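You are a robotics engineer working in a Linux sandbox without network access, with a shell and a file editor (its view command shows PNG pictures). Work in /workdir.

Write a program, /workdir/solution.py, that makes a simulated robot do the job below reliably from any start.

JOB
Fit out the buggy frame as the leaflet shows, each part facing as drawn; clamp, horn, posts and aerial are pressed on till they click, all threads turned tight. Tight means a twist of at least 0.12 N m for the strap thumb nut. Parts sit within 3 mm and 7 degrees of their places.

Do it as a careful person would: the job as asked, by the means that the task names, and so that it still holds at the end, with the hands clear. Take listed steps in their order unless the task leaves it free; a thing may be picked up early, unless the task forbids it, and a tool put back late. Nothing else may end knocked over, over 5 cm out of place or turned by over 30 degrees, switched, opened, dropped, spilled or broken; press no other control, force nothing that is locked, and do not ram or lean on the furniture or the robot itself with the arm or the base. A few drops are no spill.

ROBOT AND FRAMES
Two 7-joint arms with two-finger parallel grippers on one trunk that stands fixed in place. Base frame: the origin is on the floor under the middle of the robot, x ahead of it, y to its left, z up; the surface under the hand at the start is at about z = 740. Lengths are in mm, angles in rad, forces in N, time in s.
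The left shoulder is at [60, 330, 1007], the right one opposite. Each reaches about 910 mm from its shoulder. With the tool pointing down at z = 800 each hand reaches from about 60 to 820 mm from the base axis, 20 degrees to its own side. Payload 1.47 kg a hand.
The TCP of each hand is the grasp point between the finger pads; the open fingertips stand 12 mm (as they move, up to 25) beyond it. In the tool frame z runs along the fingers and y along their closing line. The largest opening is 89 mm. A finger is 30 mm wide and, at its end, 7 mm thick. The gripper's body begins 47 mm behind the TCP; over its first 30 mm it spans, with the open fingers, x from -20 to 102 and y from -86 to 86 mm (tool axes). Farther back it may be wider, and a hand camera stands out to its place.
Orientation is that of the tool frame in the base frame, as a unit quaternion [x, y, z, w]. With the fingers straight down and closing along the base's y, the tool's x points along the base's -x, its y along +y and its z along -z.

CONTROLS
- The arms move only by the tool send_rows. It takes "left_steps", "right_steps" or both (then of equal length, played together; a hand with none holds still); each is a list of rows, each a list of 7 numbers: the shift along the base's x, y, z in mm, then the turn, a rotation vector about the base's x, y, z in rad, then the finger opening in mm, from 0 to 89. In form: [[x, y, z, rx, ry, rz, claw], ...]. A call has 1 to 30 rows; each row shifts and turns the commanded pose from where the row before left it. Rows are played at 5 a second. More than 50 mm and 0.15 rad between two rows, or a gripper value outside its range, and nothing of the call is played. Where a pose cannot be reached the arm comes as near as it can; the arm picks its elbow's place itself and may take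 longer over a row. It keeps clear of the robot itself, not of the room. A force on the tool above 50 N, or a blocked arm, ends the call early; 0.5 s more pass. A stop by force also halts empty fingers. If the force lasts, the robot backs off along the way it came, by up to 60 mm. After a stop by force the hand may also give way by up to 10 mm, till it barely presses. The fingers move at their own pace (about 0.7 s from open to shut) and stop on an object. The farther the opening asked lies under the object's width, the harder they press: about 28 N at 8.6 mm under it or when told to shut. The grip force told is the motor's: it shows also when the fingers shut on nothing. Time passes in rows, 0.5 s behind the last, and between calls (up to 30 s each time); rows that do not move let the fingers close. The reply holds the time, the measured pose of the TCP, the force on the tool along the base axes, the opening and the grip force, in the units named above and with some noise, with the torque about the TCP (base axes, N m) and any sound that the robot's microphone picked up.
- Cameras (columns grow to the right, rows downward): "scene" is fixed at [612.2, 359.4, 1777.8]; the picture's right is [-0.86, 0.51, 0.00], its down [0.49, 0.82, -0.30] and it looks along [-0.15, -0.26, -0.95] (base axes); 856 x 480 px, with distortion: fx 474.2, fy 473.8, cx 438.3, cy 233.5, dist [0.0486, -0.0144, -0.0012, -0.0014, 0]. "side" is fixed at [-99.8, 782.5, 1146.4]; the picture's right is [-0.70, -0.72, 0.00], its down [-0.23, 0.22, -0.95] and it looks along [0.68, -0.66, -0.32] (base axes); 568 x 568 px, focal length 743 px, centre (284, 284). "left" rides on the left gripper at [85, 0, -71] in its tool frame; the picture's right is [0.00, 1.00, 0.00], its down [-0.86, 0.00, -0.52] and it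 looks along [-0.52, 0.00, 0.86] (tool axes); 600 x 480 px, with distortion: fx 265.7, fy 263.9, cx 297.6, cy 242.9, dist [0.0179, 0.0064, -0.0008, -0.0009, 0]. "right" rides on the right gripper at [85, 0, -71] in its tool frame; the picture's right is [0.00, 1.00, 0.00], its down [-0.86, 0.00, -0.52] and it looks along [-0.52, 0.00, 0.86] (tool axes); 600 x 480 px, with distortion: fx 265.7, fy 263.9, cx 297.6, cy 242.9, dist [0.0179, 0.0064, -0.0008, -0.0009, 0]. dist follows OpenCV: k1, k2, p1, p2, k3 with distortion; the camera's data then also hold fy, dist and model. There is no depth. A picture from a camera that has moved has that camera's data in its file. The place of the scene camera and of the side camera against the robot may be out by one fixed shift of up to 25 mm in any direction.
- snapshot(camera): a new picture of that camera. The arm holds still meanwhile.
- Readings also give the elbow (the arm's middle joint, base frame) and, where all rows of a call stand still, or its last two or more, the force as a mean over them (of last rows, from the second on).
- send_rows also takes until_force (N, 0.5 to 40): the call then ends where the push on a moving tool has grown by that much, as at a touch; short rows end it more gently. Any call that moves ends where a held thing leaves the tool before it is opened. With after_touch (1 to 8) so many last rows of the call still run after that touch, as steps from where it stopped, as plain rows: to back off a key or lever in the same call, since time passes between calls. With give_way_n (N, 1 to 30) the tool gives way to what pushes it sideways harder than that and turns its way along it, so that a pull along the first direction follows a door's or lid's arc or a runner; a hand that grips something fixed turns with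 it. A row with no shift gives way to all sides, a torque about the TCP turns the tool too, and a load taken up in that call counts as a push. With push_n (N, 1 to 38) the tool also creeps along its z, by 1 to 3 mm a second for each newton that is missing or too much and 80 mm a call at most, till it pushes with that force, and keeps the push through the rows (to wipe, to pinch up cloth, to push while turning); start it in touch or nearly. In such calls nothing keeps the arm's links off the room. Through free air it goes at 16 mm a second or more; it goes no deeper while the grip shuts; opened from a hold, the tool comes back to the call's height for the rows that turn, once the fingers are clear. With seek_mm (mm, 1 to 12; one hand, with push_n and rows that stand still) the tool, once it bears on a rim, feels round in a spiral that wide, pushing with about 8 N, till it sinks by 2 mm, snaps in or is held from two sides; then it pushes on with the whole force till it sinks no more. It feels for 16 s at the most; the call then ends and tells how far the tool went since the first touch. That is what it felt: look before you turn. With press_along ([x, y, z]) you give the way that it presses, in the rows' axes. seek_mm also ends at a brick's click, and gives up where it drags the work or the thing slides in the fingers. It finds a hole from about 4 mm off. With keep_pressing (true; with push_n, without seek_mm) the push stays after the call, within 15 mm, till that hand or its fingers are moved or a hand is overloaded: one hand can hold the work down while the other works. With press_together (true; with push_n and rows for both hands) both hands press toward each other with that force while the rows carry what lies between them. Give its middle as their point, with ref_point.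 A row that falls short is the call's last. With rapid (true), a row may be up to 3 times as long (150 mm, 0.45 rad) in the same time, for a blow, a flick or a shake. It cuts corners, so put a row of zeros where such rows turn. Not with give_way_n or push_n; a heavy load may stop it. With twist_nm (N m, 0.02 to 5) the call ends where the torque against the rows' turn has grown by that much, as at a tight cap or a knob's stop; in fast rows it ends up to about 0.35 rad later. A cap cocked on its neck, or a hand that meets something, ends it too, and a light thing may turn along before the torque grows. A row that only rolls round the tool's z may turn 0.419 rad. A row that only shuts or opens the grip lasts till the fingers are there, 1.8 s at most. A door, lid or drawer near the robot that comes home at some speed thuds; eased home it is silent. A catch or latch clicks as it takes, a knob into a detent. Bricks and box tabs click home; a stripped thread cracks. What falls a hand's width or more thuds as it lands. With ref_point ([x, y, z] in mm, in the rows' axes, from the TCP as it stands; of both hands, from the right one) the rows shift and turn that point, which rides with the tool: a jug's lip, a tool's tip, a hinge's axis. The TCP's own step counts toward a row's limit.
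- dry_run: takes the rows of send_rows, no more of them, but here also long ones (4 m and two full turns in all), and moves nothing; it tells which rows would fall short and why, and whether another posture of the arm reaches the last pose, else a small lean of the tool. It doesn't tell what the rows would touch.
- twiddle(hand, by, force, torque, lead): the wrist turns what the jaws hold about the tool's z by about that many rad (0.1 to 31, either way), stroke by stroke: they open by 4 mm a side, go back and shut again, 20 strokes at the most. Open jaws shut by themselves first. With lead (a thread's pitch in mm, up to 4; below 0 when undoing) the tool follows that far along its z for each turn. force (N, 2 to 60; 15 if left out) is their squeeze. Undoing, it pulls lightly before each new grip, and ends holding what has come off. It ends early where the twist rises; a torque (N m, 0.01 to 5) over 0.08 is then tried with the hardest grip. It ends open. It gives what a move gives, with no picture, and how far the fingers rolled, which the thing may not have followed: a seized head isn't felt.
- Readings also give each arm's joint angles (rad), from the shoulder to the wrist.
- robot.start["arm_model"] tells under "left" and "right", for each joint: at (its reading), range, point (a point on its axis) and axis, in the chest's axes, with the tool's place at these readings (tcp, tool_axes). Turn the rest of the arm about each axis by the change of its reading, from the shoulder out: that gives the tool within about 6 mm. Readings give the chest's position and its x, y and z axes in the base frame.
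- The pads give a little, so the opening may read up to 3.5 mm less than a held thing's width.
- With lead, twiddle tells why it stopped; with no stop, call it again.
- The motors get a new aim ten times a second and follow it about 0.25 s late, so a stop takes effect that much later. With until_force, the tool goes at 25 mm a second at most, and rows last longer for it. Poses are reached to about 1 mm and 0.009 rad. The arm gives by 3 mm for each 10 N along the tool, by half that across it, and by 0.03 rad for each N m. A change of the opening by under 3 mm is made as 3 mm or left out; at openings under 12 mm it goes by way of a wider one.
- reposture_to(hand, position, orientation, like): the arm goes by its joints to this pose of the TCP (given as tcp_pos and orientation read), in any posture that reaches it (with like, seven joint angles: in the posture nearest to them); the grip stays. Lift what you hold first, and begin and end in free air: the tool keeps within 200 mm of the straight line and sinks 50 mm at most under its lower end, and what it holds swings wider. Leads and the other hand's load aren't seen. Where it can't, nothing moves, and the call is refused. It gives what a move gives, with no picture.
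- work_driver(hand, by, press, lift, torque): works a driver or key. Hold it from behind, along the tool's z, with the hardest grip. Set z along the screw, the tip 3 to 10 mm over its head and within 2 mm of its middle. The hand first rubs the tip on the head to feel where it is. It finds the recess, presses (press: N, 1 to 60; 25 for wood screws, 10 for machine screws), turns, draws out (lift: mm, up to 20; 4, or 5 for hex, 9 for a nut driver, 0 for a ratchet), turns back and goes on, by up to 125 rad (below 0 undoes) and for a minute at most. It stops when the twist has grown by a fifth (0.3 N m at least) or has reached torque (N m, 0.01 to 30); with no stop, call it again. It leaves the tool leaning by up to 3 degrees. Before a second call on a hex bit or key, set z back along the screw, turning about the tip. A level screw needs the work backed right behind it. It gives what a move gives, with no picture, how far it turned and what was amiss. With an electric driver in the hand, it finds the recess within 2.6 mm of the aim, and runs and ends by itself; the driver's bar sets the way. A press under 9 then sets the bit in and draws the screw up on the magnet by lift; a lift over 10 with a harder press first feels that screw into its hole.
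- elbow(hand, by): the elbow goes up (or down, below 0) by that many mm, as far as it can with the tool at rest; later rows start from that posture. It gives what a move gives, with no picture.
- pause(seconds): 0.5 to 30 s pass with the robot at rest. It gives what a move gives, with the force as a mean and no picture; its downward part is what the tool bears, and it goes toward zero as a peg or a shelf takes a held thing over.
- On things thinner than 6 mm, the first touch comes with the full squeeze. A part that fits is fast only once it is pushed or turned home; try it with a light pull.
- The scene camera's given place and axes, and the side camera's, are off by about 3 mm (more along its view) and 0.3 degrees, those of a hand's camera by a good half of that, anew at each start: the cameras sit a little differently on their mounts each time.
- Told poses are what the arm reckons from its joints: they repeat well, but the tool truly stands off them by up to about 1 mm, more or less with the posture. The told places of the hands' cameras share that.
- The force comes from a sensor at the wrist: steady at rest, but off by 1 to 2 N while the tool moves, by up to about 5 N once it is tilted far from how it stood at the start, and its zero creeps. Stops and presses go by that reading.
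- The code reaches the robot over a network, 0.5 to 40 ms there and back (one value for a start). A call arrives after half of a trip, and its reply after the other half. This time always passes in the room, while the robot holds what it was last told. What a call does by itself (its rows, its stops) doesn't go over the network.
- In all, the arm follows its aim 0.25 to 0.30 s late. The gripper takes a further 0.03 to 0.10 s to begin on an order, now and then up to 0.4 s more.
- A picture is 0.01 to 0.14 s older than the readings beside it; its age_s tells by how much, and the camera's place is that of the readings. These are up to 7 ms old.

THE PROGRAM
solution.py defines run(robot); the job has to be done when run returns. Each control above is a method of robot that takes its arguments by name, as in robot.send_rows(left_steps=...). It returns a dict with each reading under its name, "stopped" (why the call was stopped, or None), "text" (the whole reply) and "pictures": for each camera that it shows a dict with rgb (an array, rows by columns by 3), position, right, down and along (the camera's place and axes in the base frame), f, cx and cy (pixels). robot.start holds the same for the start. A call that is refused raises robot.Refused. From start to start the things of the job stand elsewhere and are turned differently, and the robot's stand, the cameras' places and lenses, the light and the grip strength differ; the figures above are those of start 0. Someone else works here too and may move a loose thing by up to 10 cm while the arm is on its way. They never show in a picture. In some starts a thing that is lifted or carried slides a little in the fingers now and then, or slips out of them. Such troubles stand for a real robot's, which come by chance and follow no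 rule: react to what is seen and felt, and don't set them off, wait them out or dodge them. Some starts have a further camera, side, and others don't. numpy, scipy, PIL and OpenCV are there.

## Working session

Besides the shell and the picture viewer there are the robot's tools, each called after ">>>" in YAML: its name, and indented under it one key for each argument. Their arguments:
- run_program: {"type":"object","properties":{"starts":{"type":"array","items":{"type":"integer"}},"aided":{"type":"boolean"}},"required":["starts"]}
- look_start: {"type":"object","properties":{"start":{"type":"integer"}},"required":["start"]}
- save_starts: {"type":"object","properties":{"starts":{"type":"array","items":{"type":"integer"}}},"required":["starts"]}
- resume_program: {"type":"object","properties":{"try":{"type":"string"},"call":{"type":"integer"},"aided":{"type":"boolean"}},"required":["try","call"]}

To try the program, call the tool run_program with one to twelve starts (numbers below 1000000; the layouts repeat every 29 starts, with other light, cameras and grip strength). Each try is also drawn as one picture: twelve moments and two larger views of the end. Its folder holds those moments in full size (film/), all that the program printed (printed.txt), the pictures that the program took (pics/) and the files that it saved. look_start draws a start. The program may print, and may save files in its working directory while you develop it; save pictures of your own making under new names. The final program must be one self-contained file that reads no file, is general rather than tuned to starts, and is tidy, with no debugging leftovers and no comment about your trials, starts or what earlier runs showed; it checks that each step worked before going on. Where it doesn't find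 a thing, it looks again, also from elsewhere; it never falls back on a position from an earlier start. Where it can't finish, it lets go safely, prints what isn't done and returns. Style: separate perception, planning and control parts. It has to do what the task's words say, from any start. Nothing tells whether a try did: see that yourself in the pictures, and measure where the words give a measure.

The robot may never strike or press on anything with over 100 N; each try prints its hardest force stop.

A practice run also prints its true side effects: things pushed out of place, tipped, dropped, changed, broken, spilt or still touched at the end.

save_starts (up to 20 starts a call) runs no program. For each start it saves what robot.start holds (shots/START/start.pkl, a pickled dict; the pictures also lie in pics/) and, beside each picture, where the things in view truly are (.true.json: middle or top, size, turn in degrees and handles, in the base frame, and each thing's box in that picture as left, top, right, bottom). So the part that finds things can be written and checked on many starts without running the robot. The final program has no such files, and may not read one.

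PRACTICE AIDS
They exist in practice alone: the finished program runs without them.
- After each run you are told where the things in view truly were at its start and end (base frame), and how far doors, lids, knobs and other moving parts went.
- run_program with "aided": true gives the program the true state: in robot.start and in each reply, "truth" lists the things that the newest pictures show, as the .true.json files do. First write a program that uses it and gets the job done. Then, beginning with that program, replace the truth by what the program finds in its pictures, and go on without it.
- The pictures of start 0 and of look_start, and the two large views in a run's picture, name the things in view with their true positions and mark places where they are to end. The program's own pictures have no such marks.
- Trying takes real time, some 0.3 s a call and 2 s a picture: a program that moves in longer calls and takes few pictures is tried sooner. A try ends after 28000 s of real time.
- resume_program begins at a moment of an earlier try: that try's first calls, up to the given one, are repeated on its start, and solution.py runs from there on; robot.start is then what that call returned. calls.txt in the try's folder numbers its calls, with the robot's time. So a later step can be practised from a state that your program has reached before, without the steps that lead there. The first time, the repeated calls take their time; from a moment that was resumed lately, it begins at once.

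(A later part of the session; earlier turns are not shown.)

```bash
cd /workdir && cat dev/src/e_planning.py
```

```text
# ======================================================================================
# Planning
# ======================================================================================

DOWN = np.diag([-1.0, 1.0, -1.0])
SPAN = 638  # how far the wrist is taken from the shoulder, a little short of the stretched arm
PARK = np.array([290.0, 630.0, 1030.0])  # where the left hand waits; the right one mirrors it


def tool_pose(position, yaw, lean=(0, 0, 0)):
    """A pose of the tool: turned by yaw from straight down, then leant by a rotation vector."""
    return pose(position, turn(lean) @ turn(Z * yaw) @ DOWN)


def wrist_of(tools):
    return tools[..., :3, 3] - 250 * tools[..., :3, 2]


def lean_and_yaw(tool):
    across = np.cross(-Z, tool[:3, 2])
    lean = unit(across) * np.arccos(np.clip(-tool[2, 2], -1, 1))
    return lean, yaw_of(turn(-lean) @ tool[:3, :3] @ DOWN)


class Arm:
    """The kinematics of one arm, in the postures that keep its elbow up."""

    def __init__(self, start, side):
        model = start["arm_model"][side]
        chest = pose(start["chest position"], np.array(start["chest axes"]).T)
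        self.at = np.array(model["at"])
        self.low, self.high = (np.array(model["range"]) + [0.12, -0.12]).T
        self.points = carry(chest, model["point"])
        self.axes = unit(np.array(model["axis"]) @ chest[:3, :3].T)
        self.tool = chest @ pose(model["tcp"], np.array(model["tool_axes"]).T)
        self.shoulder = self.points[0]
        self.sense = np.sign(self.axes[0, 2])
        self.barred = []  # poses of the tool that the arm did not get to

    def forward(self, angles):
        """For many postures the tool's pose, and a point on each joint's axis and that axis."""
        moved = np.tile(np.eye(4), (len(angles), 1, 1))
        points, axes = [], []
        for point, axis, by in zip(self.points, self.axes, (angles - self.at).T):
            points.append(moved[:, :3, :3] @ point + moved[:, :3, 3])
            axes.append(moved[:, :3, :3] @ axis)
            step = np.tile(np.eye(4), (len(angles), 1, 1))
            step[:, :3, :3] = turn(np.outer(by, axis))
            step[:, :3, 3] = point - step[:, :3, :3] @ point
            moved = moved @ step
        return moved @ self.tool, np.stack(points, 1), np.stack(axes, 1)

    def bearing(self, tools):
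        """The direction from the shoulder to the wrist."""
        wrist = wrist_of(tools) - self.shoulder
        return np.arctan2(wrist[..., 1], wrist[..., 0])

    def solve(self, tools, span=SPAN):
        """For many poses of the tool: the joint angles, and if they serve."""
        angles = np.tile([0, 0.1, 0, 1.7, 0, 1.2, 0], (len(tools), 1)).astype(float)
        angles[:, 0] = self.sense * self.bearing(tools)
        facing = np.arctan2(tools[:, 0, 1], -tools[:, 1, 1])
        angles[:, 6] = angles[:, 0] - self.sense * facing
        free = [0, 1, 3, 4, 5, 6]
        for _ in range(16):
            reached, points, axes = self.forward(angles)
            miss = np.hstack([tools[:, :3, 3] - reached[:, :3, 3],
                              300 * rotvec_of(tools[:, :3, :3] @ reached[:, :3, :3].transpose(0, 2, 1))])
            rates = np.dstack([np.cross(axes, reached[:, None, :3, 3] - points), 300 * axes])[:, free]
            step = np.linalg.solve(rates @ rates.transpose(0, 2, 1) + 100 * np.eye(6),
                                   rates @ miss[..., None])[..., 0]
            angles[:, free] += step / np.maximum(np.abs(step).max(1, keepdims=True) / 0.5, 1)
        angles[:, 6] = wrapped(angles[:, 6])
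        good = ((np.abs(miss).max(1) < 0.5) & np.all((angles > self.low) & (angles < self.high), 1)
                & (angles[:, 3] < 2.9) & (angles[:, 5] > 0.3) & (np.abs(angles[:, 4]) < 2.0)
                & (np.linalg.norm(points[:, 5] - self.shoulder, axis=1) < span))
        return angles, good

    def misgivings(self, tools):
        """A cost for poses near the trunk, near the other arm as it waits, or like one that was not reached."""
        wrists, other = wrist_of(tools)[..., :2], self.shoulder[:2] * (1, -1)
        line = PARK[:2] * np.sign(other) - other
        along = np.clip((wrists - other) @ line / (line @ line), 0, 1)
        room = np.linalg.norm(wrists - other - along[..., None] * line, axis=-1)
        costs = np.where((room < 180) | (wrists[..., 0] < 90), np.inf, np.maximum(260 - room, 0) / 12)
        for barred in self.barred:
            off = np.abs(tools - barred)
            costs += np.where(off[..., :3, 3].max(-1) < 70,
                              np.where(off[..., :3, :3].max((-1, -2)) < 0.25, np.inf, 4), 0)
        return costs

    def winding(self, start, angles, goal, goal_angles):
        """The change of yaw from start to goal that keeps the last joint within its range."""
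        rough = (self.sense * (angles[6] - goal_angles[6])
                 + wrapped(self.bearing(goal) - self.bearing(start)))
        return rough + wrapped(lean_and_yaw(goal)[1] - lean_and_yaw(start)[1] - rough)


def between(start, goal, winding=None, step=40.0):
    """Poses of the tool, one for each row, that lead evenly from start to goal."""
    (lean, yaw), (last_lean, last_yaw) = lean_and_yaw(start), lean_and_yaw(goal)
    winding = wrapped(last_yaw - yaw) if winding is None else winding
    shift, tilt = goal[:3, 3] - start[:3, 3], last_lean - lean
    swing = np.hypot(winding, np.linalg.norm(tilt)) + 0.5 * np.linalg.norm(tilt)
    count = int(np.ceil(max(np.linalg.norm(shift) / step, swing / 0.14) - 1e-4))
    return [tool_pose(start[:3, 3] + k * shift, yaw + k * winding, lean + k * tilt)
            for k in np.arange(1, count + 1) / max(count, 1)]


PLAY = 12    # how much wider than a thing the fingers come to it
RELEASE = 4  # and leave it


def pinch_grips(shape, point, line, width, ways, cost):
    """The grips at one pinch with the fingers pointing these ways: (tool's pose, width, how poor it is)."""
    skin = shape.skin[::len(shape.skin) // 400 + 1]
    for along, side in itertools.product(ways, (1, -1)):
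        axes = np.array([np.cross(side * line, along), side * line, along]).T
        local = (skin - point) @ axes
        wide = local[np.abs(local[:, 1]) > width / 2 + 0.8]
        for depth, offset in itertools.product((4.5, 6, 7.5, 11), (0, 6, -6, 9, -9, 11, -11)):
            tcp = np.array([offset, 0, depth - fingertip(width)])
            if np.any((np.abs(wide[:, 0] - offset) < 17.5) & (wide[:, 2] < depth + 1.5)):
                continue
            behind = local[local[:, 2] < tcp[2] - 40] - tcp
            if min(part.distance(behind, 6).min(initial=6) for part in (PALM, CASING)) >= 6:
                shallow = max(8 - min(depth - 1.8, 14.4 - abs(offset)), 0)
                yield pose(point + axes @ tcp, axes), width, cost + 0.5 * shallow + 0.05 * abs(offset) - 0.02 * depth


@functools.cache
def square_grips(name, spare=False):
    """The grips, in a thing's axes, whose pads lie square on it: at its usual pinches or at its spare ones."""
    kind, grips = KINDS[name], []
    for number, (point, line, width) in enumerate(kind.spares if spare else kind.pinches):
        line = unit(line)
        first = unit(line * line[2] - Z) if abs(line[2]) < 0.9 else X
        ways = turn(np.outer(np.radians(np.arange(0, 360, 10)), line)) @ first
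        grips += pinch_grips(kind.shape, point, line, width, ways, 8 if spare else number)
    return grips


def skew_grips(thing, cramped):
    """Grips that close askew on a thing as it lies: good for fetching it, not for seating it.

    For a cramped place they are also off centre, and close not quite level.
    """
    kind, up, grips = thing.kind, thing.place[2, :3], []
    shifts = list(itertools.product((0, 9, -9, 17, -17), (0, 0.2, -0.2))) if cramped else [(0, 0)]
    for point, square, _ in [*kind.pinches, *(kind.spares if thing.fallen else [])]:
        if abs(unit(square) @ up) > 0.3:
            continue
        most = 90 if kind.turns == ROUND and abs(up[2]) > 0.9 else 45
        for skew in np.radians(np.arange(-most, most + 1, 7.5)):
            across = turn(up * skew) @ unit(np.cross(up, square))
            line, offsets = np.cross(across, up), kind.shape.skin - point
            extent = offsets[np.abs(offsets @ across) < 20] @ line
            ways = turn(np.outer(np.radians(np.arange(-60, 61, 10 if cramped else 5)), line)) @ -up
            for aside, roll in shifts:
                width, rolled = np.ptp(extent) + 2 * abs(aside), turn(across * roll)
                middle = point + line * (aside + (extent.max() + extent.min()) / 2) + up * abs(roll) * (width / 2 + 7)
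                if width < 80 and abs(roll) * width < 7:
                    grips += pinch_grips(kind.shape, middle, rolled @ line, width, ways @ rolled.T,
                                         3 * abs(skew) + 0.5 * abs(aside))
    return grips


def spread(solids, spacing):
    """Points on the faces and edges of solids, about so far apart."""
    shape = Shape(solids, spacing / 4)
    points = np.vstack([shape.edge_points, shape.skin])
    points = points[np.argsort(np.linalg.norm(wrapped(points, spacing), axis=1))]
    return np.vstack([shape.corners, points[np.unique(np.round(points / spacing), axis=0, return_index=True)[1]]])


class Terrain:
    """The heights of all that the gripper has to keep clear of."""

    FINGERS = np.vstack([FINGER.corners, FINGER.edge_points[::3]])
    LINKS = spread(LINK.solids, 12)
    BODY = spread(PALM.solids + CASING.solids + [peg("white", 0, 0, -290, -185, 55, sides=12)], 12)

    def __init__(self, scene, *without):
        unknown = cv2.resize(scene.unknown, FINE.size[::-1], interpolation=cv2.INTER_NEAREST)
        self.heights = np.maximum(FINE.heights(scene.bodies(*without), scene.level), unknown)
        self.near, self.middling, self.wide = (cv2.dilate(self.heights, np.ones((size, size), np.uint8))
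                                               for size in (3, 7, 17))

    @staticmethod
    def over(heights, tools, points):
        """For each pose of the tool, how high its lowest point is over the heights."""
        points = points @ tools[:, :3, :3].transpose(0, 2, 1) + tools[:, None, :3, 3]
        return (points[..., 2] - heights[FINE.index(points)]).min(1)

    def clearances(self, tools, openings, for_fingers, for_body):
        """How far the fingers, and the rest of the gripper, are over the heights given for them."""
        openings = np.broadcast_to(openings, len(tools))
        tips = np.c_[0 * openings, openings / 2, fingertip(openings)][:, None]
        fingers, links = (np.hstack([points + tips, (points + tips) * (1, -1, 1)])
                          for points in (self.FINGERS, self.LINKS))
        return (self.over(for_fingers, tools, fingers),
                np.minimum(self.over(for_body, tools, links), self.over(for_body, tools, self.BODY)))

    def gaps(self, tools, opening):
        """How far the whole gripper is over all that is near it."""
        return np.minimum(*self.clearances(tools, opening, self.wide, self.wide))

    def admits(self, tools, widths, play, tight=False):
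        """Whether the gripper can close at these poses, and come there with its fingers opened by play."""
        heights, spare = ((self.heights, self.middling), 0.3) if tight else ((self.near, self.wide), 1.0)
        good = np.ones(len(tools), bool)
        for back, wider in ((0, 0), (0, play), (12, play), (30, play), (60, play)):
            some = np.flatnonzero(good)
            fingers, body = self.clearances(tools[some] @ pose(-back * Z), np.minimum(widths[some] + wider, 89),
                                            *heights)
            good[some] = (fingers > 0.8 * spare) & (body > 5 * spare)
        return good

    def room(self, tool, width):
        """By how much the fingers can open round a thing at this pose; 0 if they hardly can."""
        return next((play for play in (PLAY, 8, 6, RELEASE)
                     if self.admits(tool[None], np.array([width]), play, tight=True)), 0)


@dataclass
class Leg:
    """One pick and put: by which hand, with which grip, and from and to which poses of the thing."""
    side: str
    grip: np.ndarray
    width: float
    source: np.ndarray
    target: np.ndarray
    cost: float
    square: bool
    last: bool = True


class Stances:
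    """For one arm and each grip, the best of some poses of a thing; closely checked only on demand."""

    def __init__(self, planner, side, places, play, extra=0.0, seating=False):
        self.arm, self.places, self.play = planner.arms[side], np.array(places), play
        self.terrain, self.grips, self.widths = planner.terrain, planner.grips, planner.widths
        tools = self.places[:, None] @ planner.grips
        tilt = np.arccos(np.clip(-tools[..., 2, 2], -1, 1))
        roll = np.abs(tools[..., 2, 1])
        span = np.linalg.norm(wrist_of(tools) - self.arm.shoulder, axis=-1)
        lowest = (tools[..., 2, 3] + fingertip(planner.widths) * tools[..., 2, 2] - 13.5 * np.abs(tools[..., 2, 0])
                  - planner.widths / 2 * roll)
        good = ((tilt < (1.6 if planner.thing.fallen else 1.25)) & (tools[..., 2, 0] > -0.7)
                & (span < 730) & (span > 170) & (lowest > planner.scene.level))
        slant = tilt + 2 * roll
        costs = 3 * slant + seating * (2 * slant + 20 * np.maximum(slant - 0.36, 0)) + np.reshape(extra, (-1, 1))
        costs += 15 * np.maximum(tilt - 1.25, 0)
        costs += np.maximum(span - 640, 0) / 60 + np.maximum(300 - span, 0) / 40 + self.arm.misgivings(tools)
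        self.costs = np.where(good, costs, np.inf)
        self.sure = np.zeros(self.costs.shape, bool)
        for failed in planner.shunned:
            off = np.abs(tools - failed)
            self.costs += 3 * ((off[..., :3, 3].max(-1) < 30) & (off[..., :3, :3].max((-1, -2)) < 0.25))

    def prefer(self, tool, extra):
        """Makes those poses cheaper that are turned like the tool."""
        self.costs += extra + 0.25 * (3 - np.einsum("pij,gjk,ik->pg", self.places[:, :3, :3],
                                                    self.grips[:, :3, :3], tool[:3, :3], optimize=True))

    def check(self, grips):
        """Tries the cheapest poses for these grips against the terrain and the arm's reach."""
        doubtful = np.where(self.sure[:, grips], np.inf, self.costs[:, grips])
        doubtful[np.argsort(np.argsort(doubtful, 0), 0) >= 4] = np.inf
        known = np.where(self.sure[:, grips], self.costs[:, grips], np.inf).min(0)
        at, by = np.nonzero(np.isfinite(doubtful) & (doubtful <= known))
        by = grips[by]
        tools = self.places[at] @ self.grips[by]
        good = self.terrain.admits(tools, self.widths[by], min(self.play, 6), tight=True)
        for poses, span in ((tools, SPAN), (tools + pose(40 * Z) - np.eye(4), SPAN), (tools @ pose(-60 * Z), SPAN + 8)):
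            if good.any():
                good[good] = self.arm.solve(poses[good], span)[1]
        self.sure[at, by] = True
        self.costs[at[~good], by[~good]] = np.inf
        self.costs[at[good], by[good]] += 4 * ~self.terrain.admits(tools[good], self.widths[by[good]], self.play)


class Planner:
    """Chooses hands, grips and resting places that take a thing to its seat."""

    def __init__(self, hands, scene, thing, step=None, shunned=(), grips="square"):
        """shunned are poses of the tool that went wrong before; grips is "square", "skew" or "cramped"."""
        self.scene, self.thing, self.step, self.shunned = scene, thing, step, shunned
        self.square = square = grips == "square"
        self.holder = next((hand for hand in hands.values() if hand.thing is thing), None)
        self.arms = {side: hand.arm for side, hand in hands.items() if self.holder in (None, hand)}
        self.terrain = Terrain(scene, thing)
        spares = square_grips(thing.name, True) if thing.fallen and not self.holder else []
        if self.holder:
            choice = [(inverse(self.holder.hold), self.holder.width, 0.0)]
        else:
            choice = ([] if square else skew_grips(thing, grips == "cramped")) or square_grips(thing.name)
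        self.grips, self.widths, self.costs = map(np.array, zip(*choice, *spares))
        self.spare = np.arange(len(self.grips)) >= len(choice)
        sources = thing.kind.variants(thing.place) if square and not self.holder else [thing.place]
        self.picks = self.stances(sources, PLAY)
        for side, picks in self.picks.items():
            picks.prefer(hands[side].tool, 1.0 * hands[side].parked)
            if self.holder:
                picks.costs[:], picks.sure[:] = 0, True

    def stances(self, *details):
        return {side: Stances(self, side, *details) for side in self.arms}

    def seats(self):
        """The stances at the seat. A spare grip makes nothing fast; a nut is turned on the tool's axis."""
        seats = self.stances(self.thing.kind.variants(self.scene.seat(self.step)), RELEASE, 0, True)
        off_axis = np.linalg.norm(self.grips[:, :2, 3] + 15 * self.grips[:, :2, 2], axis=1)
        askew = ((self.grips[:, 2, 2] > -0.997) | (off_axis > 2)) & (self.step.fastening == "thread")
        for stances in seats.values():
            stances.costs[:, askew | (self.spare & bool(self.step.fastening))] = np.inf
        return seats

    def leg(self, picks, puts):
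        """The cheapest leg from one of the picks to one of the puts."""
        while True:
            totals = {side: self.costs + picks[side].costs.min(0) + puts[side].costs.min(0) for side in self.arms}
            side = min(totals, key=lambda side: totals[side].min())
            order = np.argsort(totals[side])[:min(40, np.isfinite(totals[side]).sum())]
            if not len(order):
                return None
            ends = picks[side], puts[side]
            chosen = [end.costs[:, order[0]].argmin() for end in ends]
            doubtful = [end for end, at in zip(ends, chosen) if not end.sure[at, order[0]]]
            if not doubtful:
                source, target = (end.places[at] for end, at in zip(ends, chosen))
                return Leg(side, self.grips[order[0]], self.widths[order[0]], source, target,
                           totals[side][order[0]], self.square)
            doubtful[0].check(order)

    def spots(self):
        """Some free places on the table, the handiest first."""
        scene = self.scene
        room = scene.open_space(self.thing) - max(self.thing.kind.shape.radius, 22)
        bound = scene.seat(self.step)[1, 3] if self.step else self.thing.middle[1]
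        handy = np.array([420.0, 0.7 * bound + 0.3 * self.thing.middle[1]])
        costs = np.linalg.norm(ROUGH.centres - handy, axis=-1) + 10 * np.maximum(30 - room, 0)
        shoulder = np.abs(next(iter(self.arms.values())).shoulder[:2])
        costs += 3 * np.maximum(360 - np.linalg.norm(np.abs(ROUGH.centres) - shoulder, axis=-1), 0)
        costs[room <= 8] = np.inf
        for _ in range(5):
            if np.isfinite(costs.min()):
                spot = ROUGH.centres[np.unravel_index(costs.argmin(), costs.shape)]
                costs[ROUGH.around(spot, 70) > 0] = np.inf
                yield spot

    def stop(self, down, stands, spot):
        """The best leg to a rest at a spot; its cost includes the leg from there to the seat.

        A stand is how the thing is let go: the direction that points down, the height, and a cost.
        """
        kind, level, yaws, dead_end = self.thing.kind, self.scene.level, np.arange(12) * np.pi / 6, None
        puts = self.stances([kind.resting(tipped, *spot, level + drop, yaw)
                             for yaw in yaws for tipped, drop, _ in stands],
                            RELEASE, [cost for _ in yaws for _, _, cost in stands])
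        while leg := self.leg(self.picks, puts):
            leg.last = False
            if self.holder:
                return leg
            number = np.abs(puts[leg.side].places - leg.target).sum((1, 2)).argmin() // len(stands)
            rested = kind.resting(down, *spot, level, yaws[number])
            onward = self.leg(self.stances(kind.variants(rested), PLAY), self.seats)
            leg.cost += onward.cost if onward else 100
            changed = angle_between(self.thing.nearest(rested), self.thing.place) > 0.8
            if onward or (changed and unit(down) @ self.step.seat[2, :3] > -0.5):
                return leg
            dead_end = dead_end or leg
            for put in puts.values():
                put.costs[number * len(stands):(number + 1) * len(stands)] = np.inf
        return dead_end

    def relay(self):
        """A leg that leaves the thing on the table as near as can be to how it is seated."""
        kind, spots, best = self.thing.kind, list(self.spots()), None
        doubt = 6 if self.thing.fallen else 2  # that it falls the right way, for each step that it is left tipped
        for down in sorted(kind.rests, key=lambda down: unit(down) @ self.step.seat[2, :3]):
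            loose = [(tipped, drop, doubt * number + 1.3 * drop) for drop in (0, 3, 7)
                     for number, tipped in enumerate([down] + kind.tipped(down, self.thing.down))]
            for spot, stands in itertools.product(spots, (loose[:1], loose)):
                best = min(filter(None, [best, self.stop(down, stands, spot)]), key=lambda leg: leg.cost, default=None)
                if best and best.cost < 15:
                    break
            if best and not 29.5 < best.cost < 100:
                break
        return best

    def fetch(self):
        """A leg that brings the thing to a handy place on the table, if it can with the same side down."""
        downs = [self.thing.down] + ([self.grips[0, :3, 2]] if self.holder else [])
        stands = list(itertools.product((0, 4, 12, 25) if self.holder else (0,), np.arange(8) * np.pi / 4))
        for down, spot in itertools.product(downs, self.spots()):
            puts = [self.thing.kind.resting(down, *spot, self.scene.level + drop, yaw) for drop, yaw in stands]
            if leg := self.leg(self.picks, self.stances(puts, RELEASE, [2 * drop for drop, _ in stands])):
                leg.last = False
                return leg
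        return None

    def plan(self):
        """The next leg: straight to the seat, unless that is awkward and a stop on the way makes it easy."""
        if not self.square:
            return self.fetch()
        direct = self.leg(self.picks, self.seats)
        if direct and direct.cost < (25 if self.holder else 11.5):
            return direct
        relay = self.relay()
        return direct if direct and (not relay or direct.cost < relay.cost + 2) else relay


def vantage(hands, terrain, point, distance, earlier):
    """The handiest side and pose of the tool to see a point from, other than from earlier places."""
    best = np.inf, None, None
    for hand in hands:
        outward = unit(np.cross(point - hand.arm.shoulder, Z))
        tools = np.array([tool_pose(point, yaw, lean * outward) for yaw in np.arange(12) * np.pi / 6
                          for lean in (0, 0.3, 0.6)])
        eyes = point - distance * tools[:, :3, :3] @ unit((-0.35, 0, 1))
        tools[:, :3, 3] = eyes - tools[:, :3, :3] @ hand.camera.mount[:3, 3]
        sights = point + np.linspace(0.3, 1, 12)[:, None, None] * (eyes - point)
        angles, good = hand.arm.solve(tools)
        good &= terrain.gaps(tools, 89) > 20
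        good &= np.all(sights[..., 2] > terrain.heights[FINE.index(sights)], 0)
        costs = np.abs(angles - hand.angles).max(1) + hand.parked + 6 * (1 + tools[:, 2, 2])
        costs += hand.arm.misgivings(tools)
        for eye in earlier:
            costs += 12 * np.maximum(0.6 - np.linalg.norm(unit(eyes - point) - unit(eye - point), axis=1), 0)
        costs[~good] = np.inf
        best = min(best, (costs.min(), hand, tools[costs.argmin()]), key=lambda choice: choice[0])
    return best[1:]


def over_crown(arm, angles, crown):
    """The steepest pose of the tool in reach that has the near end of the shut fingertips on a point."""
    reach = crown - arm.shoulder
    yaws = np.arctan2(reach[1], reach[0]) + np.array([0.4, -0.4])  # the wrist's stop lies between them
    tools = np.array([tool_pose(crown, yaw, -lean * turn(Z * yaw) @ Y)
                      @ pose((-min(10 + 20 * lean, 13), 0, 0.7 - fingertip(0)))
                      for lean in np.arange(0, 0.6, 0.05) for yaw in yaws])
    postures, good = arm.solve(tools + pose(40 * Z) - np.eye(4))
    costs = 20 * np.arccos(-tools[:, 2, 2].clip(-1, 1)) + 0.2 * np.abs(postures - angles).max(1)
    return tools[np.argmin(costs + arm.misgivings(tools) + 100 * ~good)]


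def better_places(scene, terrain, thing):
    """The shifts by which a thing can slide over the table, first those that leave most room to grip it."""
    space, skin, choices = scene.open_space(thing), few_points(*thing.body, 400), []
    grips = [(place @ grip, width) for place in thing.kind.variants(thing.place)[:4]
             for grip, width, _ in square_grips(thing.name) + square_grips(thing.name, True)
             if (place @ grip)[2, 2] < -0.99]
    tools, widths = np.reshape([tool for tool, _ in grips], (-1, 4, 4)), np.array([width for _, width in grips])
    for way in turn(np.outer(np.arange(24) * np.pi / 12, Z)) @ X:
        shifts = np.outer([0, 4, 8, 12, 16, *range(20, 121, 10)], way)
        rubbing = (terrain.heights[FINE.index(skin + shifts[:, None])] > skin[:, 2] + 2).mean(1)
        for shift in shifts[np.cumprod(rubbing < rubbing[0] + 0.03) > 0][2:]:
            room = min(space[ROUGH.index(thing.middle + shift)], thing.kind.shape.radius + 35)
            if room > 15:
                room += 10 * min(terrain.admits(tools + pose(shift) - np.eye(4), widths, 6, tight=True).sum(), 6)
                choices.append((0.05 * np.linalg.norm(shift) + 0.2 * shift[0] - room, shift))
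    return [shift for _, shift in sorted(choices, key=lambda choice: choice[0])]


def way_out(hands, scene, thing):
    """How to drag a thing that cannot be gripped to a better place: a hand, its pose on the thing, and a shift."""
    terrain, skin = Terrain(scene, thing), few_points(*thing.body, 400)
    top = skin[skin[:, 2] > skin[:, 2].max() - 1.5]
    point = top[np.linalg.norm(top - thing.middle, axis=1).argmin()]
    for shift, lean, hand in itertools.product(better_places(scene, terrain, thing)[:60:3], (0, 0.25, 0.5), hands):
        outward = unit(np.cross(point - hand.arm.shoulder, Z))
        tools = np.array([tool_pose(point + 12 * lean * Z, yaw, lean * outward) @ pose(-fingertip(0) * Z)
                          for yaw in np.arange(12) * np.pi / 6])
        costs = hand.arm.misgivings(tools) + np.abs(hand.arm.solve(tools)[0] - hand.angles).max(1)
        for step in [50 * Z, shift + 50 * Z, *np.outer(np.linspace(0, 1, 9), shift)]:
            there = tools + pose(step) - np.eye(4)
            fingers, body = terrain.clearances(there, 0, terrain.near, terrain.wide)
            costs[(fingers < 0.8) | (body < 5) | ~hand.arm.solve(there)[1]] = np.inf
        if np.isfinite(costs.min()):
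            return hand, tools[costs.argmin()], shift
    return None


def rows_along(corners):
    """Poses of the tool, one for each row, through corners given as (pose, change of yaw to it)."""
    return [tool for (start, _), (goal, winding) in zip(corners, corners[1:])
            for tool in between(start, goal, winding)]


def scrape(tools, openings, load, terrain):
    """By how much the gripper and its load come too near the things, going through these poses."""
    halves = np.array(tools[-1:] + [half for a, b in zip(tools, tools[1:]) for half in between(a, b, step=14)])
    gaps = np.min([terrain.gaps(halves, opening) for opening in openings], 0)
    if load is not None:
        gaps = np.minimum(gaps, terrain.over(terrain.wide, halves, load))
    aside = np.minimum(*(np.linalg.norm(halves[:, :2, 3] - end[:2, 3], axis=1)
                         + 100 * np.abs(halves[:, :3, :3] - end[:3, :3]).max((1, 2)) for end in (tools[0], tools[-1])))
    return np.where(aside > 2, np.minimum(18, 4 + aside / 2) - gaps, 0).max(initial=0)


def ways(arm, start, angles, goal, openings, load, terrain):
    """Lists of poses that lead from start to goal over the things and round the leaflets, the best first."""
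    winding = arm.winding(start, angles, goal, arm.solve(goal[None])[0][0])
    (lean, yaw), (last_lean, _) = lean_and_yaw(start), lean_and_yaw(goal)
    queue, allowed = [], np.inf
    for rise, pull, slant in itertools.product((0, 25, 50, 80, 120, 170, 230), (0, 70, 150, 250), (0, 1)):
        cruise = min(start[2, 3], goal[2, 3]) + rise
        ends = [np.r_[tool[:2, 3], max(tool[2, 3], cruise)] for tool in (start, goal)]
        inner = [end + unit((arm.shoulder - end) * (1, 0.3, 0)) * min(pull, max(end[0] - 380, 0)) for end in ends]
        corners = [(start, 0)] + [(tool_pose(place, yaw, lean), 0) for place in (ends[0], inner[0])[slant:]]
        corners += [(tool_pose(place, yaw + winding, last_lean), by)
                    for place, by in ((inner[1], winding), (ends[1], 0))[:2 - slant]] + [(goal, 0)]
        if pull or not slant:
            tools = rows_along(corners) or [goal]
            heapq.heappush(queue, (len(tools) + slant, len(queue), None, tools))
    while queue:
        cost, number, closeness, tools = heapq.heappop(queue)
        if closeness is None:
            closeness = scrape([start] + tools, openings, load, terrain)
            cost += 5 * closeness + 50 * (~arm.solve(np.array(tools), SPAN + 8)[1]).sum()
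            heapq.heappush(queue, (cost, number, closeness, tools))
        elif closeness < allowed:
            allowed = min(allowed, closeness + 3)
            yield tools
```

```bash
cd /workdir && cat dev/src/f_control.py | sed -n 1,400p
```

```text
# ======================================================================================
# Control
# ======================================================================================

TABLE = 740.0
TIGHT = 0.18  # N m, the twist that the thumb nuts are turned to
PITCH = 1.0   # mm, of their thread
RUN_DOWN = 27  # rad that a started nut turns at least before it bears on the strap
PRESS = 40    # N, the most that a clicking part is pushed with
SETTLE = 8    # N, a push that a part does not yet slide in the fingers under
GIVE = 0.4    # mm that the arm gives for each N
# Where a part is tried round its seat if it does not go in at once.
SPOTS = [1.1 * np.array([i + j / 2, 0.9 * j, 0]) for i in range(-3, 4) for j in range(-3, 4)]


class Mishap(Exception):
    """A move or a check went wrong; the step can be tried anew."""


# A picture that the reckoning cannot cope with is dealt with like a mishap.
TROUBLES = (Mishap, ArithmeticError, LookupError, ValueError, cv2.error)


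class Hand:
    """One arm with its gripper and camera."""

    def __init__(self, robot, side):
        self.robot, self.side = robot, side
        self.out = 1 if side == "left" else -1
        self.arm, self.camera = Arm(robot.start, side), Camera()
        self.thing = self.hold = self.width = None  # what it holds, its pose in the tool's axes, its width
        self.anchor = None                          # that pose as it was gripped, or last seen to have moved
        self.square = False                         # whether that grip is good for seating the thing
        self.parked = self.clicked = False
        self.claw = 89.0
        self.sag = 0.0                              # how much lower the tool is than the arm tells
        self.read(robot.start)

    def read(self, reply):
        self.reply = reply
        orientation = Rotation.from_quat(reply[self.side + "_orientation"])
        self.tool = pose(reply[self.side + "_tcp_pos"] - self.sag * Z, orientation.as_matrix())
        self.angles = np.array(reply[self.side + "_joint angles"])
        self.opening = reply[self.side + "_opening"]
        self.load = reply[self.side + "_contact_force"][2]
        self.clicked |= any(sound in str(reply.get("heard")) for sound in ("snap", "click"))
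        if self.thing:
            self.thing.place = self.tool @ self.hold

    def order(self, control, **arguments):
        """Uses one of the robot's controls; tells why it stopped early, if it did."""
        try:
            self.read(getattr(self.robot, control)(**arguments))
        except self.robot.Refused as refusal:
            raise Mishap(f"the robot refused: {refusal}") from refusal
        return self.reply["stopped"]

    @property
    def slipped(self):
        """Whether the fingers have shut much farther than on the thing that they should hold."""
        return self.thing is not None and self.opening < self.width - min(6, self.width / 2)

    def rows(self, tools):
        return [[*(b[:3, 3] - a[:3, 3]), *rotvec_of(b[:3, :3] @ a[:3, :3].T), self.claw]
                for a, b in zip([self.tool] + tools, tools)]

    def can_follow(self, tools):
        """Whether the robot reckons that the arm gets through these poses."""
        rows = self.rows(tools[::-1][::len(tools) // 30 + 1][::-1])
        try:
            return "fall short" not in self.robot.dry_run(**{self.side + "_steps": rows})["text"]
        except self.robot.Refused:
            return False

    def play(self, tools, claw=None, **options):
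        """Goes through poses of the tool, one for each row; tells why it stopped early, if it did."""
        self.claw = self.claw if claw is None else float(np.clip(claw, 0, 89))
        self.parked = False
        rows = self.rows(tools)
        for first in range(0, len(rows), 30):
            stopped = self.order("send_rows", **{self.side + "_steps": rows[first:first + 30]}, **options)
            if self.slipped:
                raise Mishap(f"the {self.thing.name} slipped")
            if stopped:
                return stopped
        return None

    def follow(self, tools, claw=None):
        """Goes through poses in free air and comes to rest at the last one."""
        stopped = self.play(tools + tools[-1:], claw)
        if stopped:
            raise Mishap(f"the {self.side} hand was {stopped}")
        if np.linalg.norm(self.tool[:3, 3] - tools[-1][:3, 3]) > 6 or angle_between(self.tool, tools[-1]) > 0.06:
            note("short", tools[-1][:3, 3].round(), tools[-1][:3, 2].round(2), self.tool[:3, 3].round(), round(angle_between(self.tool, tools[-1]), 2), self.angles.round(2), brief(self.reply))  # DEV
            raise Mishap(f"the {self.side} hand fell short")

    def go(self, goal, claw=None, step=30):
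        self.follow(between(self.tool, goal, step=step) or [goal], claw)

    def feel(self, goal, force, step):
        """Goes to a pose till it touches; tells whether it did."""
        return bool(self.play(between(self.tool, goal, step=step) or [goal], until_force=force))

    def hover(self, goal):
        """Goes to a pose close by, and corrects what the joints' friction leaves."""
        for _ in range(3):
            self.go(goal)
            if np.linalg.norm(self.tool[:2, 3] - goal[:2, 3]) < 0.35:
                break

    def press(self, force, depth):
        """Presses down from a touch till just after a click, with that force at most and no deeper than depth.

        The arm gives outward under such a load, so the aim leans inward, and any drift is steered out.
        """
        start = aim = self.tool[:3, 3]
        unloaded, down = self.load, 0.17 * unit((self.arm.shoulder - start) * (1, 1, 0)) - Z
        for _ in range(16):
            last = self.clicked
            step = (3 if self.load < unloaded + 30 else 1.5) * down + (start - self.tool[:3, 3]) * (0.7, 0.7, 0)
            aim = aim + step
            if self.play([shifted(self.tool, step)] * 2):
                return
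            note(f"({self.load:.0f}N {self.tool[2, 3] - start[2]:.1f}{' click' * self.clicked})", end=" ")  # DEV
            if last or self.load > unloaded + force or self.tool[2, 3] < start[2] - depth:
                break
        note("press", (self.tool[:3, 3] - start).round(1), self.reply[self.side + "_contact_force"], self.clicked)  # DEV
        self.play([shifted(self.tool, share * (self.tool[:3, 3] - aim)) for share in (0.4, 0.8, 1, 1)])

    def tug(self, unloaded, rise):
        """Raises the held thing bit by bit; tells whether it is caught, and then lets the pull off again."""
        for _ in range(int(np.ceil(rise / 1.5))):
            self.play([shifted(self.tool, 1.5 * Z)] * 3)
            pull = unloaded - self.load
            note(f"({pull:.1f}N {self.tool[2, 3]:.1f})", end=" ")  # DEV
            if pull > 3:
                self.play([shifted(self.tool, -(1 + GIVE * pull) * Z)] * 2)
                return True
        return False

    def turn_on(self):
        """Gives the held nut a first turn under a light push."""
        pushing, axis = shifted(self.tool, -2.5 * Z), self.thing.middle
        turns = [turned(pushing, -angle * Z, axis) for angle in np.linspace(0, 2.5, 20)]
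        self.play(turns + [shifted(turns[-1], 2.1 * Z)] * 2)
        note("pull 0", end=" ")  # DEV

    def grip(self, claw):
        self.play([self.tool] * 2, claw)

    def still_holds(self):
        """Shuts the fingers anew on the held thing; tells whether it is still between them."""
        self.order("send_rows", **{self.side + "_steps": [[0] * 7] * 2})
        note("still", self.opening, end=" ")  # DEV
        if self.opening < self.width - 3.5:
            self.width, self.square = self.opening + 1, False
        return self.opening > 1.5

    def look(self):
        picture = self.robot.snapshot(camera=self.side)["pictures"][self.side]
        return View(picture, self.camera, self.tool, self.opening)

    def raise_elbow(self):
        if 0.5 < abs(self.angles[2]) < np.pi - 0.5:
            self.order("elbow", hand=self.side, by=150)


class Lookout:
    """Takes the hands about, and keeps the scene up to date with their cameras."""

    # Where the left hand looks from at first: place, yaw and lean. The right one mirrors it.
    SURVEY = [((340, 130, 980), 0, 0), ((340, 390, 980), 0.6, 0), ((540, 300, 1000), 1.57, 0),
              ((540, 50, 1000), 1.57, 0), ((590, 130, 1040), 3.14, 0.42), ((590, 400, 1040), 3.14, 0.42)]

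    def __init__(self, robot):
        self.robot = robot
        self.hands = {side: Hand(robot, side) for side in ("left", "right")}
        self.scene = None

    @property
    def holder(self):
        return next((hand for hand in self.hands.values() if hand.thing), None)

    def travel(self, hand, goal, claw=None):
        for other in self.hands.values():
            if other is not hand:
                self.park(other)
        self.move(hand, goal, claw)

    def route(self, hand, goal, claw=None):
        """The best way to a pose, and whether the arm can follow it."""
        if self.scene is None:
            winding = hand.arm.winding(hand.tool, hand.angles, goal, hand.arm.solve(goal[None])[0][0])
            return between(hand.tool, goal, winding) or [goal], True
        load = few_points(hand.thing.kind.shape, hand.hold, 150) if hand.thing else None
        openings = [hand.opening] if claw is None or abs(claw - hand.opening) < 3 else [hand.opening, claw]
        choices = ways(hand.arm, hand.tool, hand.angles, goal, openings, load, Terrain(self.scene, hand.thing))
        best = next(choices)
        good = next(filter(hand.can_follow, itertools.chain([best], itertools.islice(choices, 14))), None)
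        note(*["route", good is not None] * (good is not best), end=" " * (good is not best))  # DEV
        return good or best, good is not None

    def unwind(self, hand):
        """Takes a hand high up before its shoulder, and the arm into its usual posture."""
        x, y, _ = hand.tool[:3, 3]
        high = tool_pose((np.clip(x, 380, 480), hand.out * max(hand.out * y, 80), 1020), lean_and_yaw(hand.tool)[1])
        hand.play(self.route(hand, high)[0])
        if hand.tool[2, 3] > 900:
            with contextlib.suppress(Mishap):
                hand.order("reposture_to", hand=hand.side, position=list(high[:3, 3]),
                           orientation=list(Rotation.from_matrix(high[:3, :3]).as_quat()),
                           like=list(hand.arm.solve(high[None])[0][0]))
        note("unwound", hand.angles.round(2), brief(hand.reply))  # DEV

    def move(self, hand, goal, claw=None):
        hand.raise_elbow()
        tools, good = self.route(hand, goal, claw)
        if not good or (abs(hand.angles[2]) > 1.4 and not hand.thing):
            self.unwind(hand)
            tools, _ = self.route(hand, goal, claw)
        try:
            hand.follow(tools, claw)
        except Mishap:
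            if not hand.slipped:
                hand.arm.barred.append(goal)
            raise

    def park(self, hand):
        if not hand.parked:
            yaw = hand.out * np.clip(hand.out * lean_and_yaw(hand.tool)[1], 0.7, 3.0)
            self.move(hand, tool_pose(PARK * (1, hand.out, 1), yaw))
            hand.parked = True

    def survey(self):
        """Looks the table over with both hands and finds the things on it; again, from elsewhere, if need be."""
        views = []
        for aside in (0, 40, 80):
            for hand in self.hands.values():
                own = []
                for (x, y, z), yaw, lean in self.SURVEY:
                    self.travel(hand, tool_pose((x, (y + aside) * hand.out, z), yaw * hand.out, -lean * Y), 89)
                    own.append(hand.look())
                hand.camera.calibrate(own)
                views += own
            self.scene = Scene(views, TABLE)
            self.scene.take_stock(views)
            if self.scene.named("frame"):
                return
        raise Mishap("the frame is not found")

    def look_at(self, point, distance, earlier=()):
        """A view of a point, if a hand can get one; a hand that holds something keeps the turn."""
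        hands = [self.holder] if self.holder else self.hands.values()
        for farther in (0, 60):
            hand, tool = vantage(hands, Terrain(self.scene, hands[0].thing if self.holder else None), point,
                                 distance + farther, [view.eye for view in earlier])
            if hand:
                self.travel(hand, tool, None if hand.thing else 89)
                return [hand.look()]
        return []

    def look_twice(self, point):
        """Two close views of a point, from different sides."""
        views = self.look_at(point, 170)
        return views + self.look_at(point, 170, views)

    def sightings(self, name):
        """What may be a missing thing: at and round where it was lost, then round the frame, the faint ones last."""
        scene = self.scene
        middle = np.r_[scene.named("frame")[0].middle[:2], scene.level]
        lost = [np.r_[place[:2], scene.level] for place in scene.lost.get(name, [])]
        points = [middle + (x, y, 0) for x in (-220, -30, 160) for y in (-350, -120, 110, 340)]
        points.sort(key=lambda point: np.linalg.norm(point - (lost or [middle])[-1]))
        region = ROUGH.grown(scene.top, 24) * ROUGH.around(middle, 540) * (scene.unknown < scene.level + 60)
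        region *= np.abs(ROUGH.centres[..., 1] - middle[1]) < 470
        for place in lost:
            if sum(np.linalg.norm(place - other) < 15 for other in lost) > 2:
                region *= 1 - ROUGH.around(place, 25)
        haunts, scene.haunts = scene.haunts, []
        for thing, place in itertools.product(haunts, lost[-1:]):
            if thing.name == name and (region * ROUGH.around(place, 25))[ROUGH.index(thing.middle)]:
                yield thing
        views, faint = [], []
        for point, clear in [(point, 0.35) for point in 3 * lost[-1:]] + [(point, 0.5) for point in points]:
            views = views[-2:] + self.look_at(point, 250, views[-2:])
            if views:
                scene.review(views[-1], point)
                for thing in scene.spot([name], views[-1:], region * ROUGH.around(point, 220), 0.35, usual=False):
                    if thing.score > clear:
                        region *= 1 - ROUGH.around(thing.middle, 12)
                        yield thing
                    else:
                        faint.append(thing)
        for thing in sorted(faint, key=lambda thing: -thing.score):
            if region[ROUGH.index(thing.middle)]:
                region *= 1 - ROUGH.around(thing.middle, 20)
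                yield thing

    def hunt(self, name):
        """Finds a missing thing: the first sighting that close views bear out, or else the likeliest one."""
        studied = []
        for thing in self.sightings(name):
            note("hunted", name, thing.middle.round(), round(thing.score, 2))  # DEV
            self.scene.things.append(thing)
            try:
                views = self.look_twice(thing.middle)
                studied += [thing] if views and self.scene.refit(thing, views) else []
            finally:
                self.scene.things.remove(thing)
            if not self.scene.top[ROUGH.index(thing.middle)]:  # the floor beyond the table's edge looks dark, too
                thing.score *= 0.6
            note("studied", thing in studied, round(thing.score, 2), true_places(self, thing))  # DEV
            if thing in studied and thing.score > 0.52:
                break
        if not studied:
            self.scene.lost[name] = self.scene.lost.get(name, [])[-1:]  # no place stays ruled out
            raise Mishap(f"the {name} is not found")
        self.scene.add([max(studied, key=lambda thing: thing.score)])

    def study(self, thing):
        """Fits a thing that may lean to two close views."""
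        views = self.look_twice(thing.middle)
        before = thing.place  # DEV
        if views and not self.scene.refit(thing, views):
            self.lose(thing, views)
        note_fit("studied", Fit(thing.place, thing.score), before, thing.middle); note(true_places(self, thing))  # DEV

    def lose(self, thing, views):
        """Gives up a thing's place, and looks for it in the views round there."""
        self.scene.forget(thing)
        self.scene.find([thing.name], views, ROUGH.around(thing.middle, 130), 0.6)
        raise Mishap(f"the {thing.name} is not where it was")

    def check_frame(self, view, near, play):
        """Brings the frame's pose up to date from a close view; tells whether that shows it."""
        frame = self.scene.named("frame")[0]
        fit = fit_pose(frame.kind.shape, frame.place, [view], play * np.array([1, 1, 0.2, 0.001, 0.001, 0.006]),
                       [view.gripper + self.scene.bodies(frame)], pivot=carry(inverse(frame.place), near),
                       reach=int(3 + 4 * play))
        note_fit("frame", fit, frame.place, near)  # DEV
        if fit.share > 0.3:
            self.scene.move_frame(fit.place)
        return fit.share > 0.3

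    def find_frame(self):
        """Looks for the frame from high above."""
        frame = self.scene.named("frame")[0]
        found = search("frame", frame.kind.rests, self.look_at(frame.middle, 300), ROUGH.around(frame.middle, 170),
                       np.full(ROUGH.size, self.scene.level), [], 4)
        if found and found[0].score > 0.3:
            note_fit("found frame", Fit(found[0].place, found[0].score), frame.place, frame.middle)  # DEV
            self.scene.move_frame(found[0].place)

    def check_height(self, hand, point):
        """Corrects an arm's told height by the height at which its camera has just seen a point of the frame."""
        frame = self.scene.named("frame")[0]
        error = 0.6 * (carry(frame.place, point)[2] - point[2] - self.scene.level)
        error = np.clip(hand.sag + error, -3, 3) - hand.sag
        hand.sag += error
        hand.read(hand.reply)
        self.scene.move_frame(shifted(frame.place, -error * Z))
        note(f"sag {hand.sag:.1f}", end=" ")  # DEV

    def check_hold(self, hand, view):
        """Measures how the held thing lies in the fingers, in which it may have slid down or tipped."""
        thing, pads = hand.thing, (fingertip(hand.opening) - 6) * Z
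        fit = fit_held(Thing(thing.name, hand.tool @ hand.anchor), view, carry(hand.tool, pads),
                       self.scene.bodies(thing))
        note_fit("held", Fit(inverse(hand.tool) @ fit.place, fit.share), hand.hold, pads)  # DEV
        hold = inverse(hand.tool) @ fit.place
        tipped = angle_between(hold, hand.hold) > 0.2
        slid = np.linalg.norm(carry(hold @ inverse(hand.hold), pads) - pads) > 2.8
        if fit.share > 0.3:
            hand.hold, thing.place = hold, fit.place
            hand.anchor = hold if tipped or slid else hand.anchor
        note(true_places(self, thing))  # DEV
        if hand.square and (tipped or fit.share < 0.15):
            hand.square = False
            raise Mishap(f"the {thing.name} is no longer square in the fingers")
        if fit.share > 0.3 and (tipped or slid):
            raise Mishap(f"the {thing.name} moved in the fingers")


class Handler(Lookout):
    """Picks things up and puts them down."""

    def __init__(self, robot):
        super().__init__(robot)
        self.shunned = []  # poses of the tool that went wrong with the present part

    def plan(self, thing, step):
        """The next leg for a thing, lying or held."""
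        for grips in ("square", "skew", "cramped")[bool(self.holder and not self.holder.square):]:
            if leg := Planner(self.hands, self.scene, thing, step, self.shunned, grips).plan():
                return leg
        if not self.holder:
            self.drag(thing)
        raise Mishap(f"there is no way to take the {thing.name} to its seat from where it was")
```

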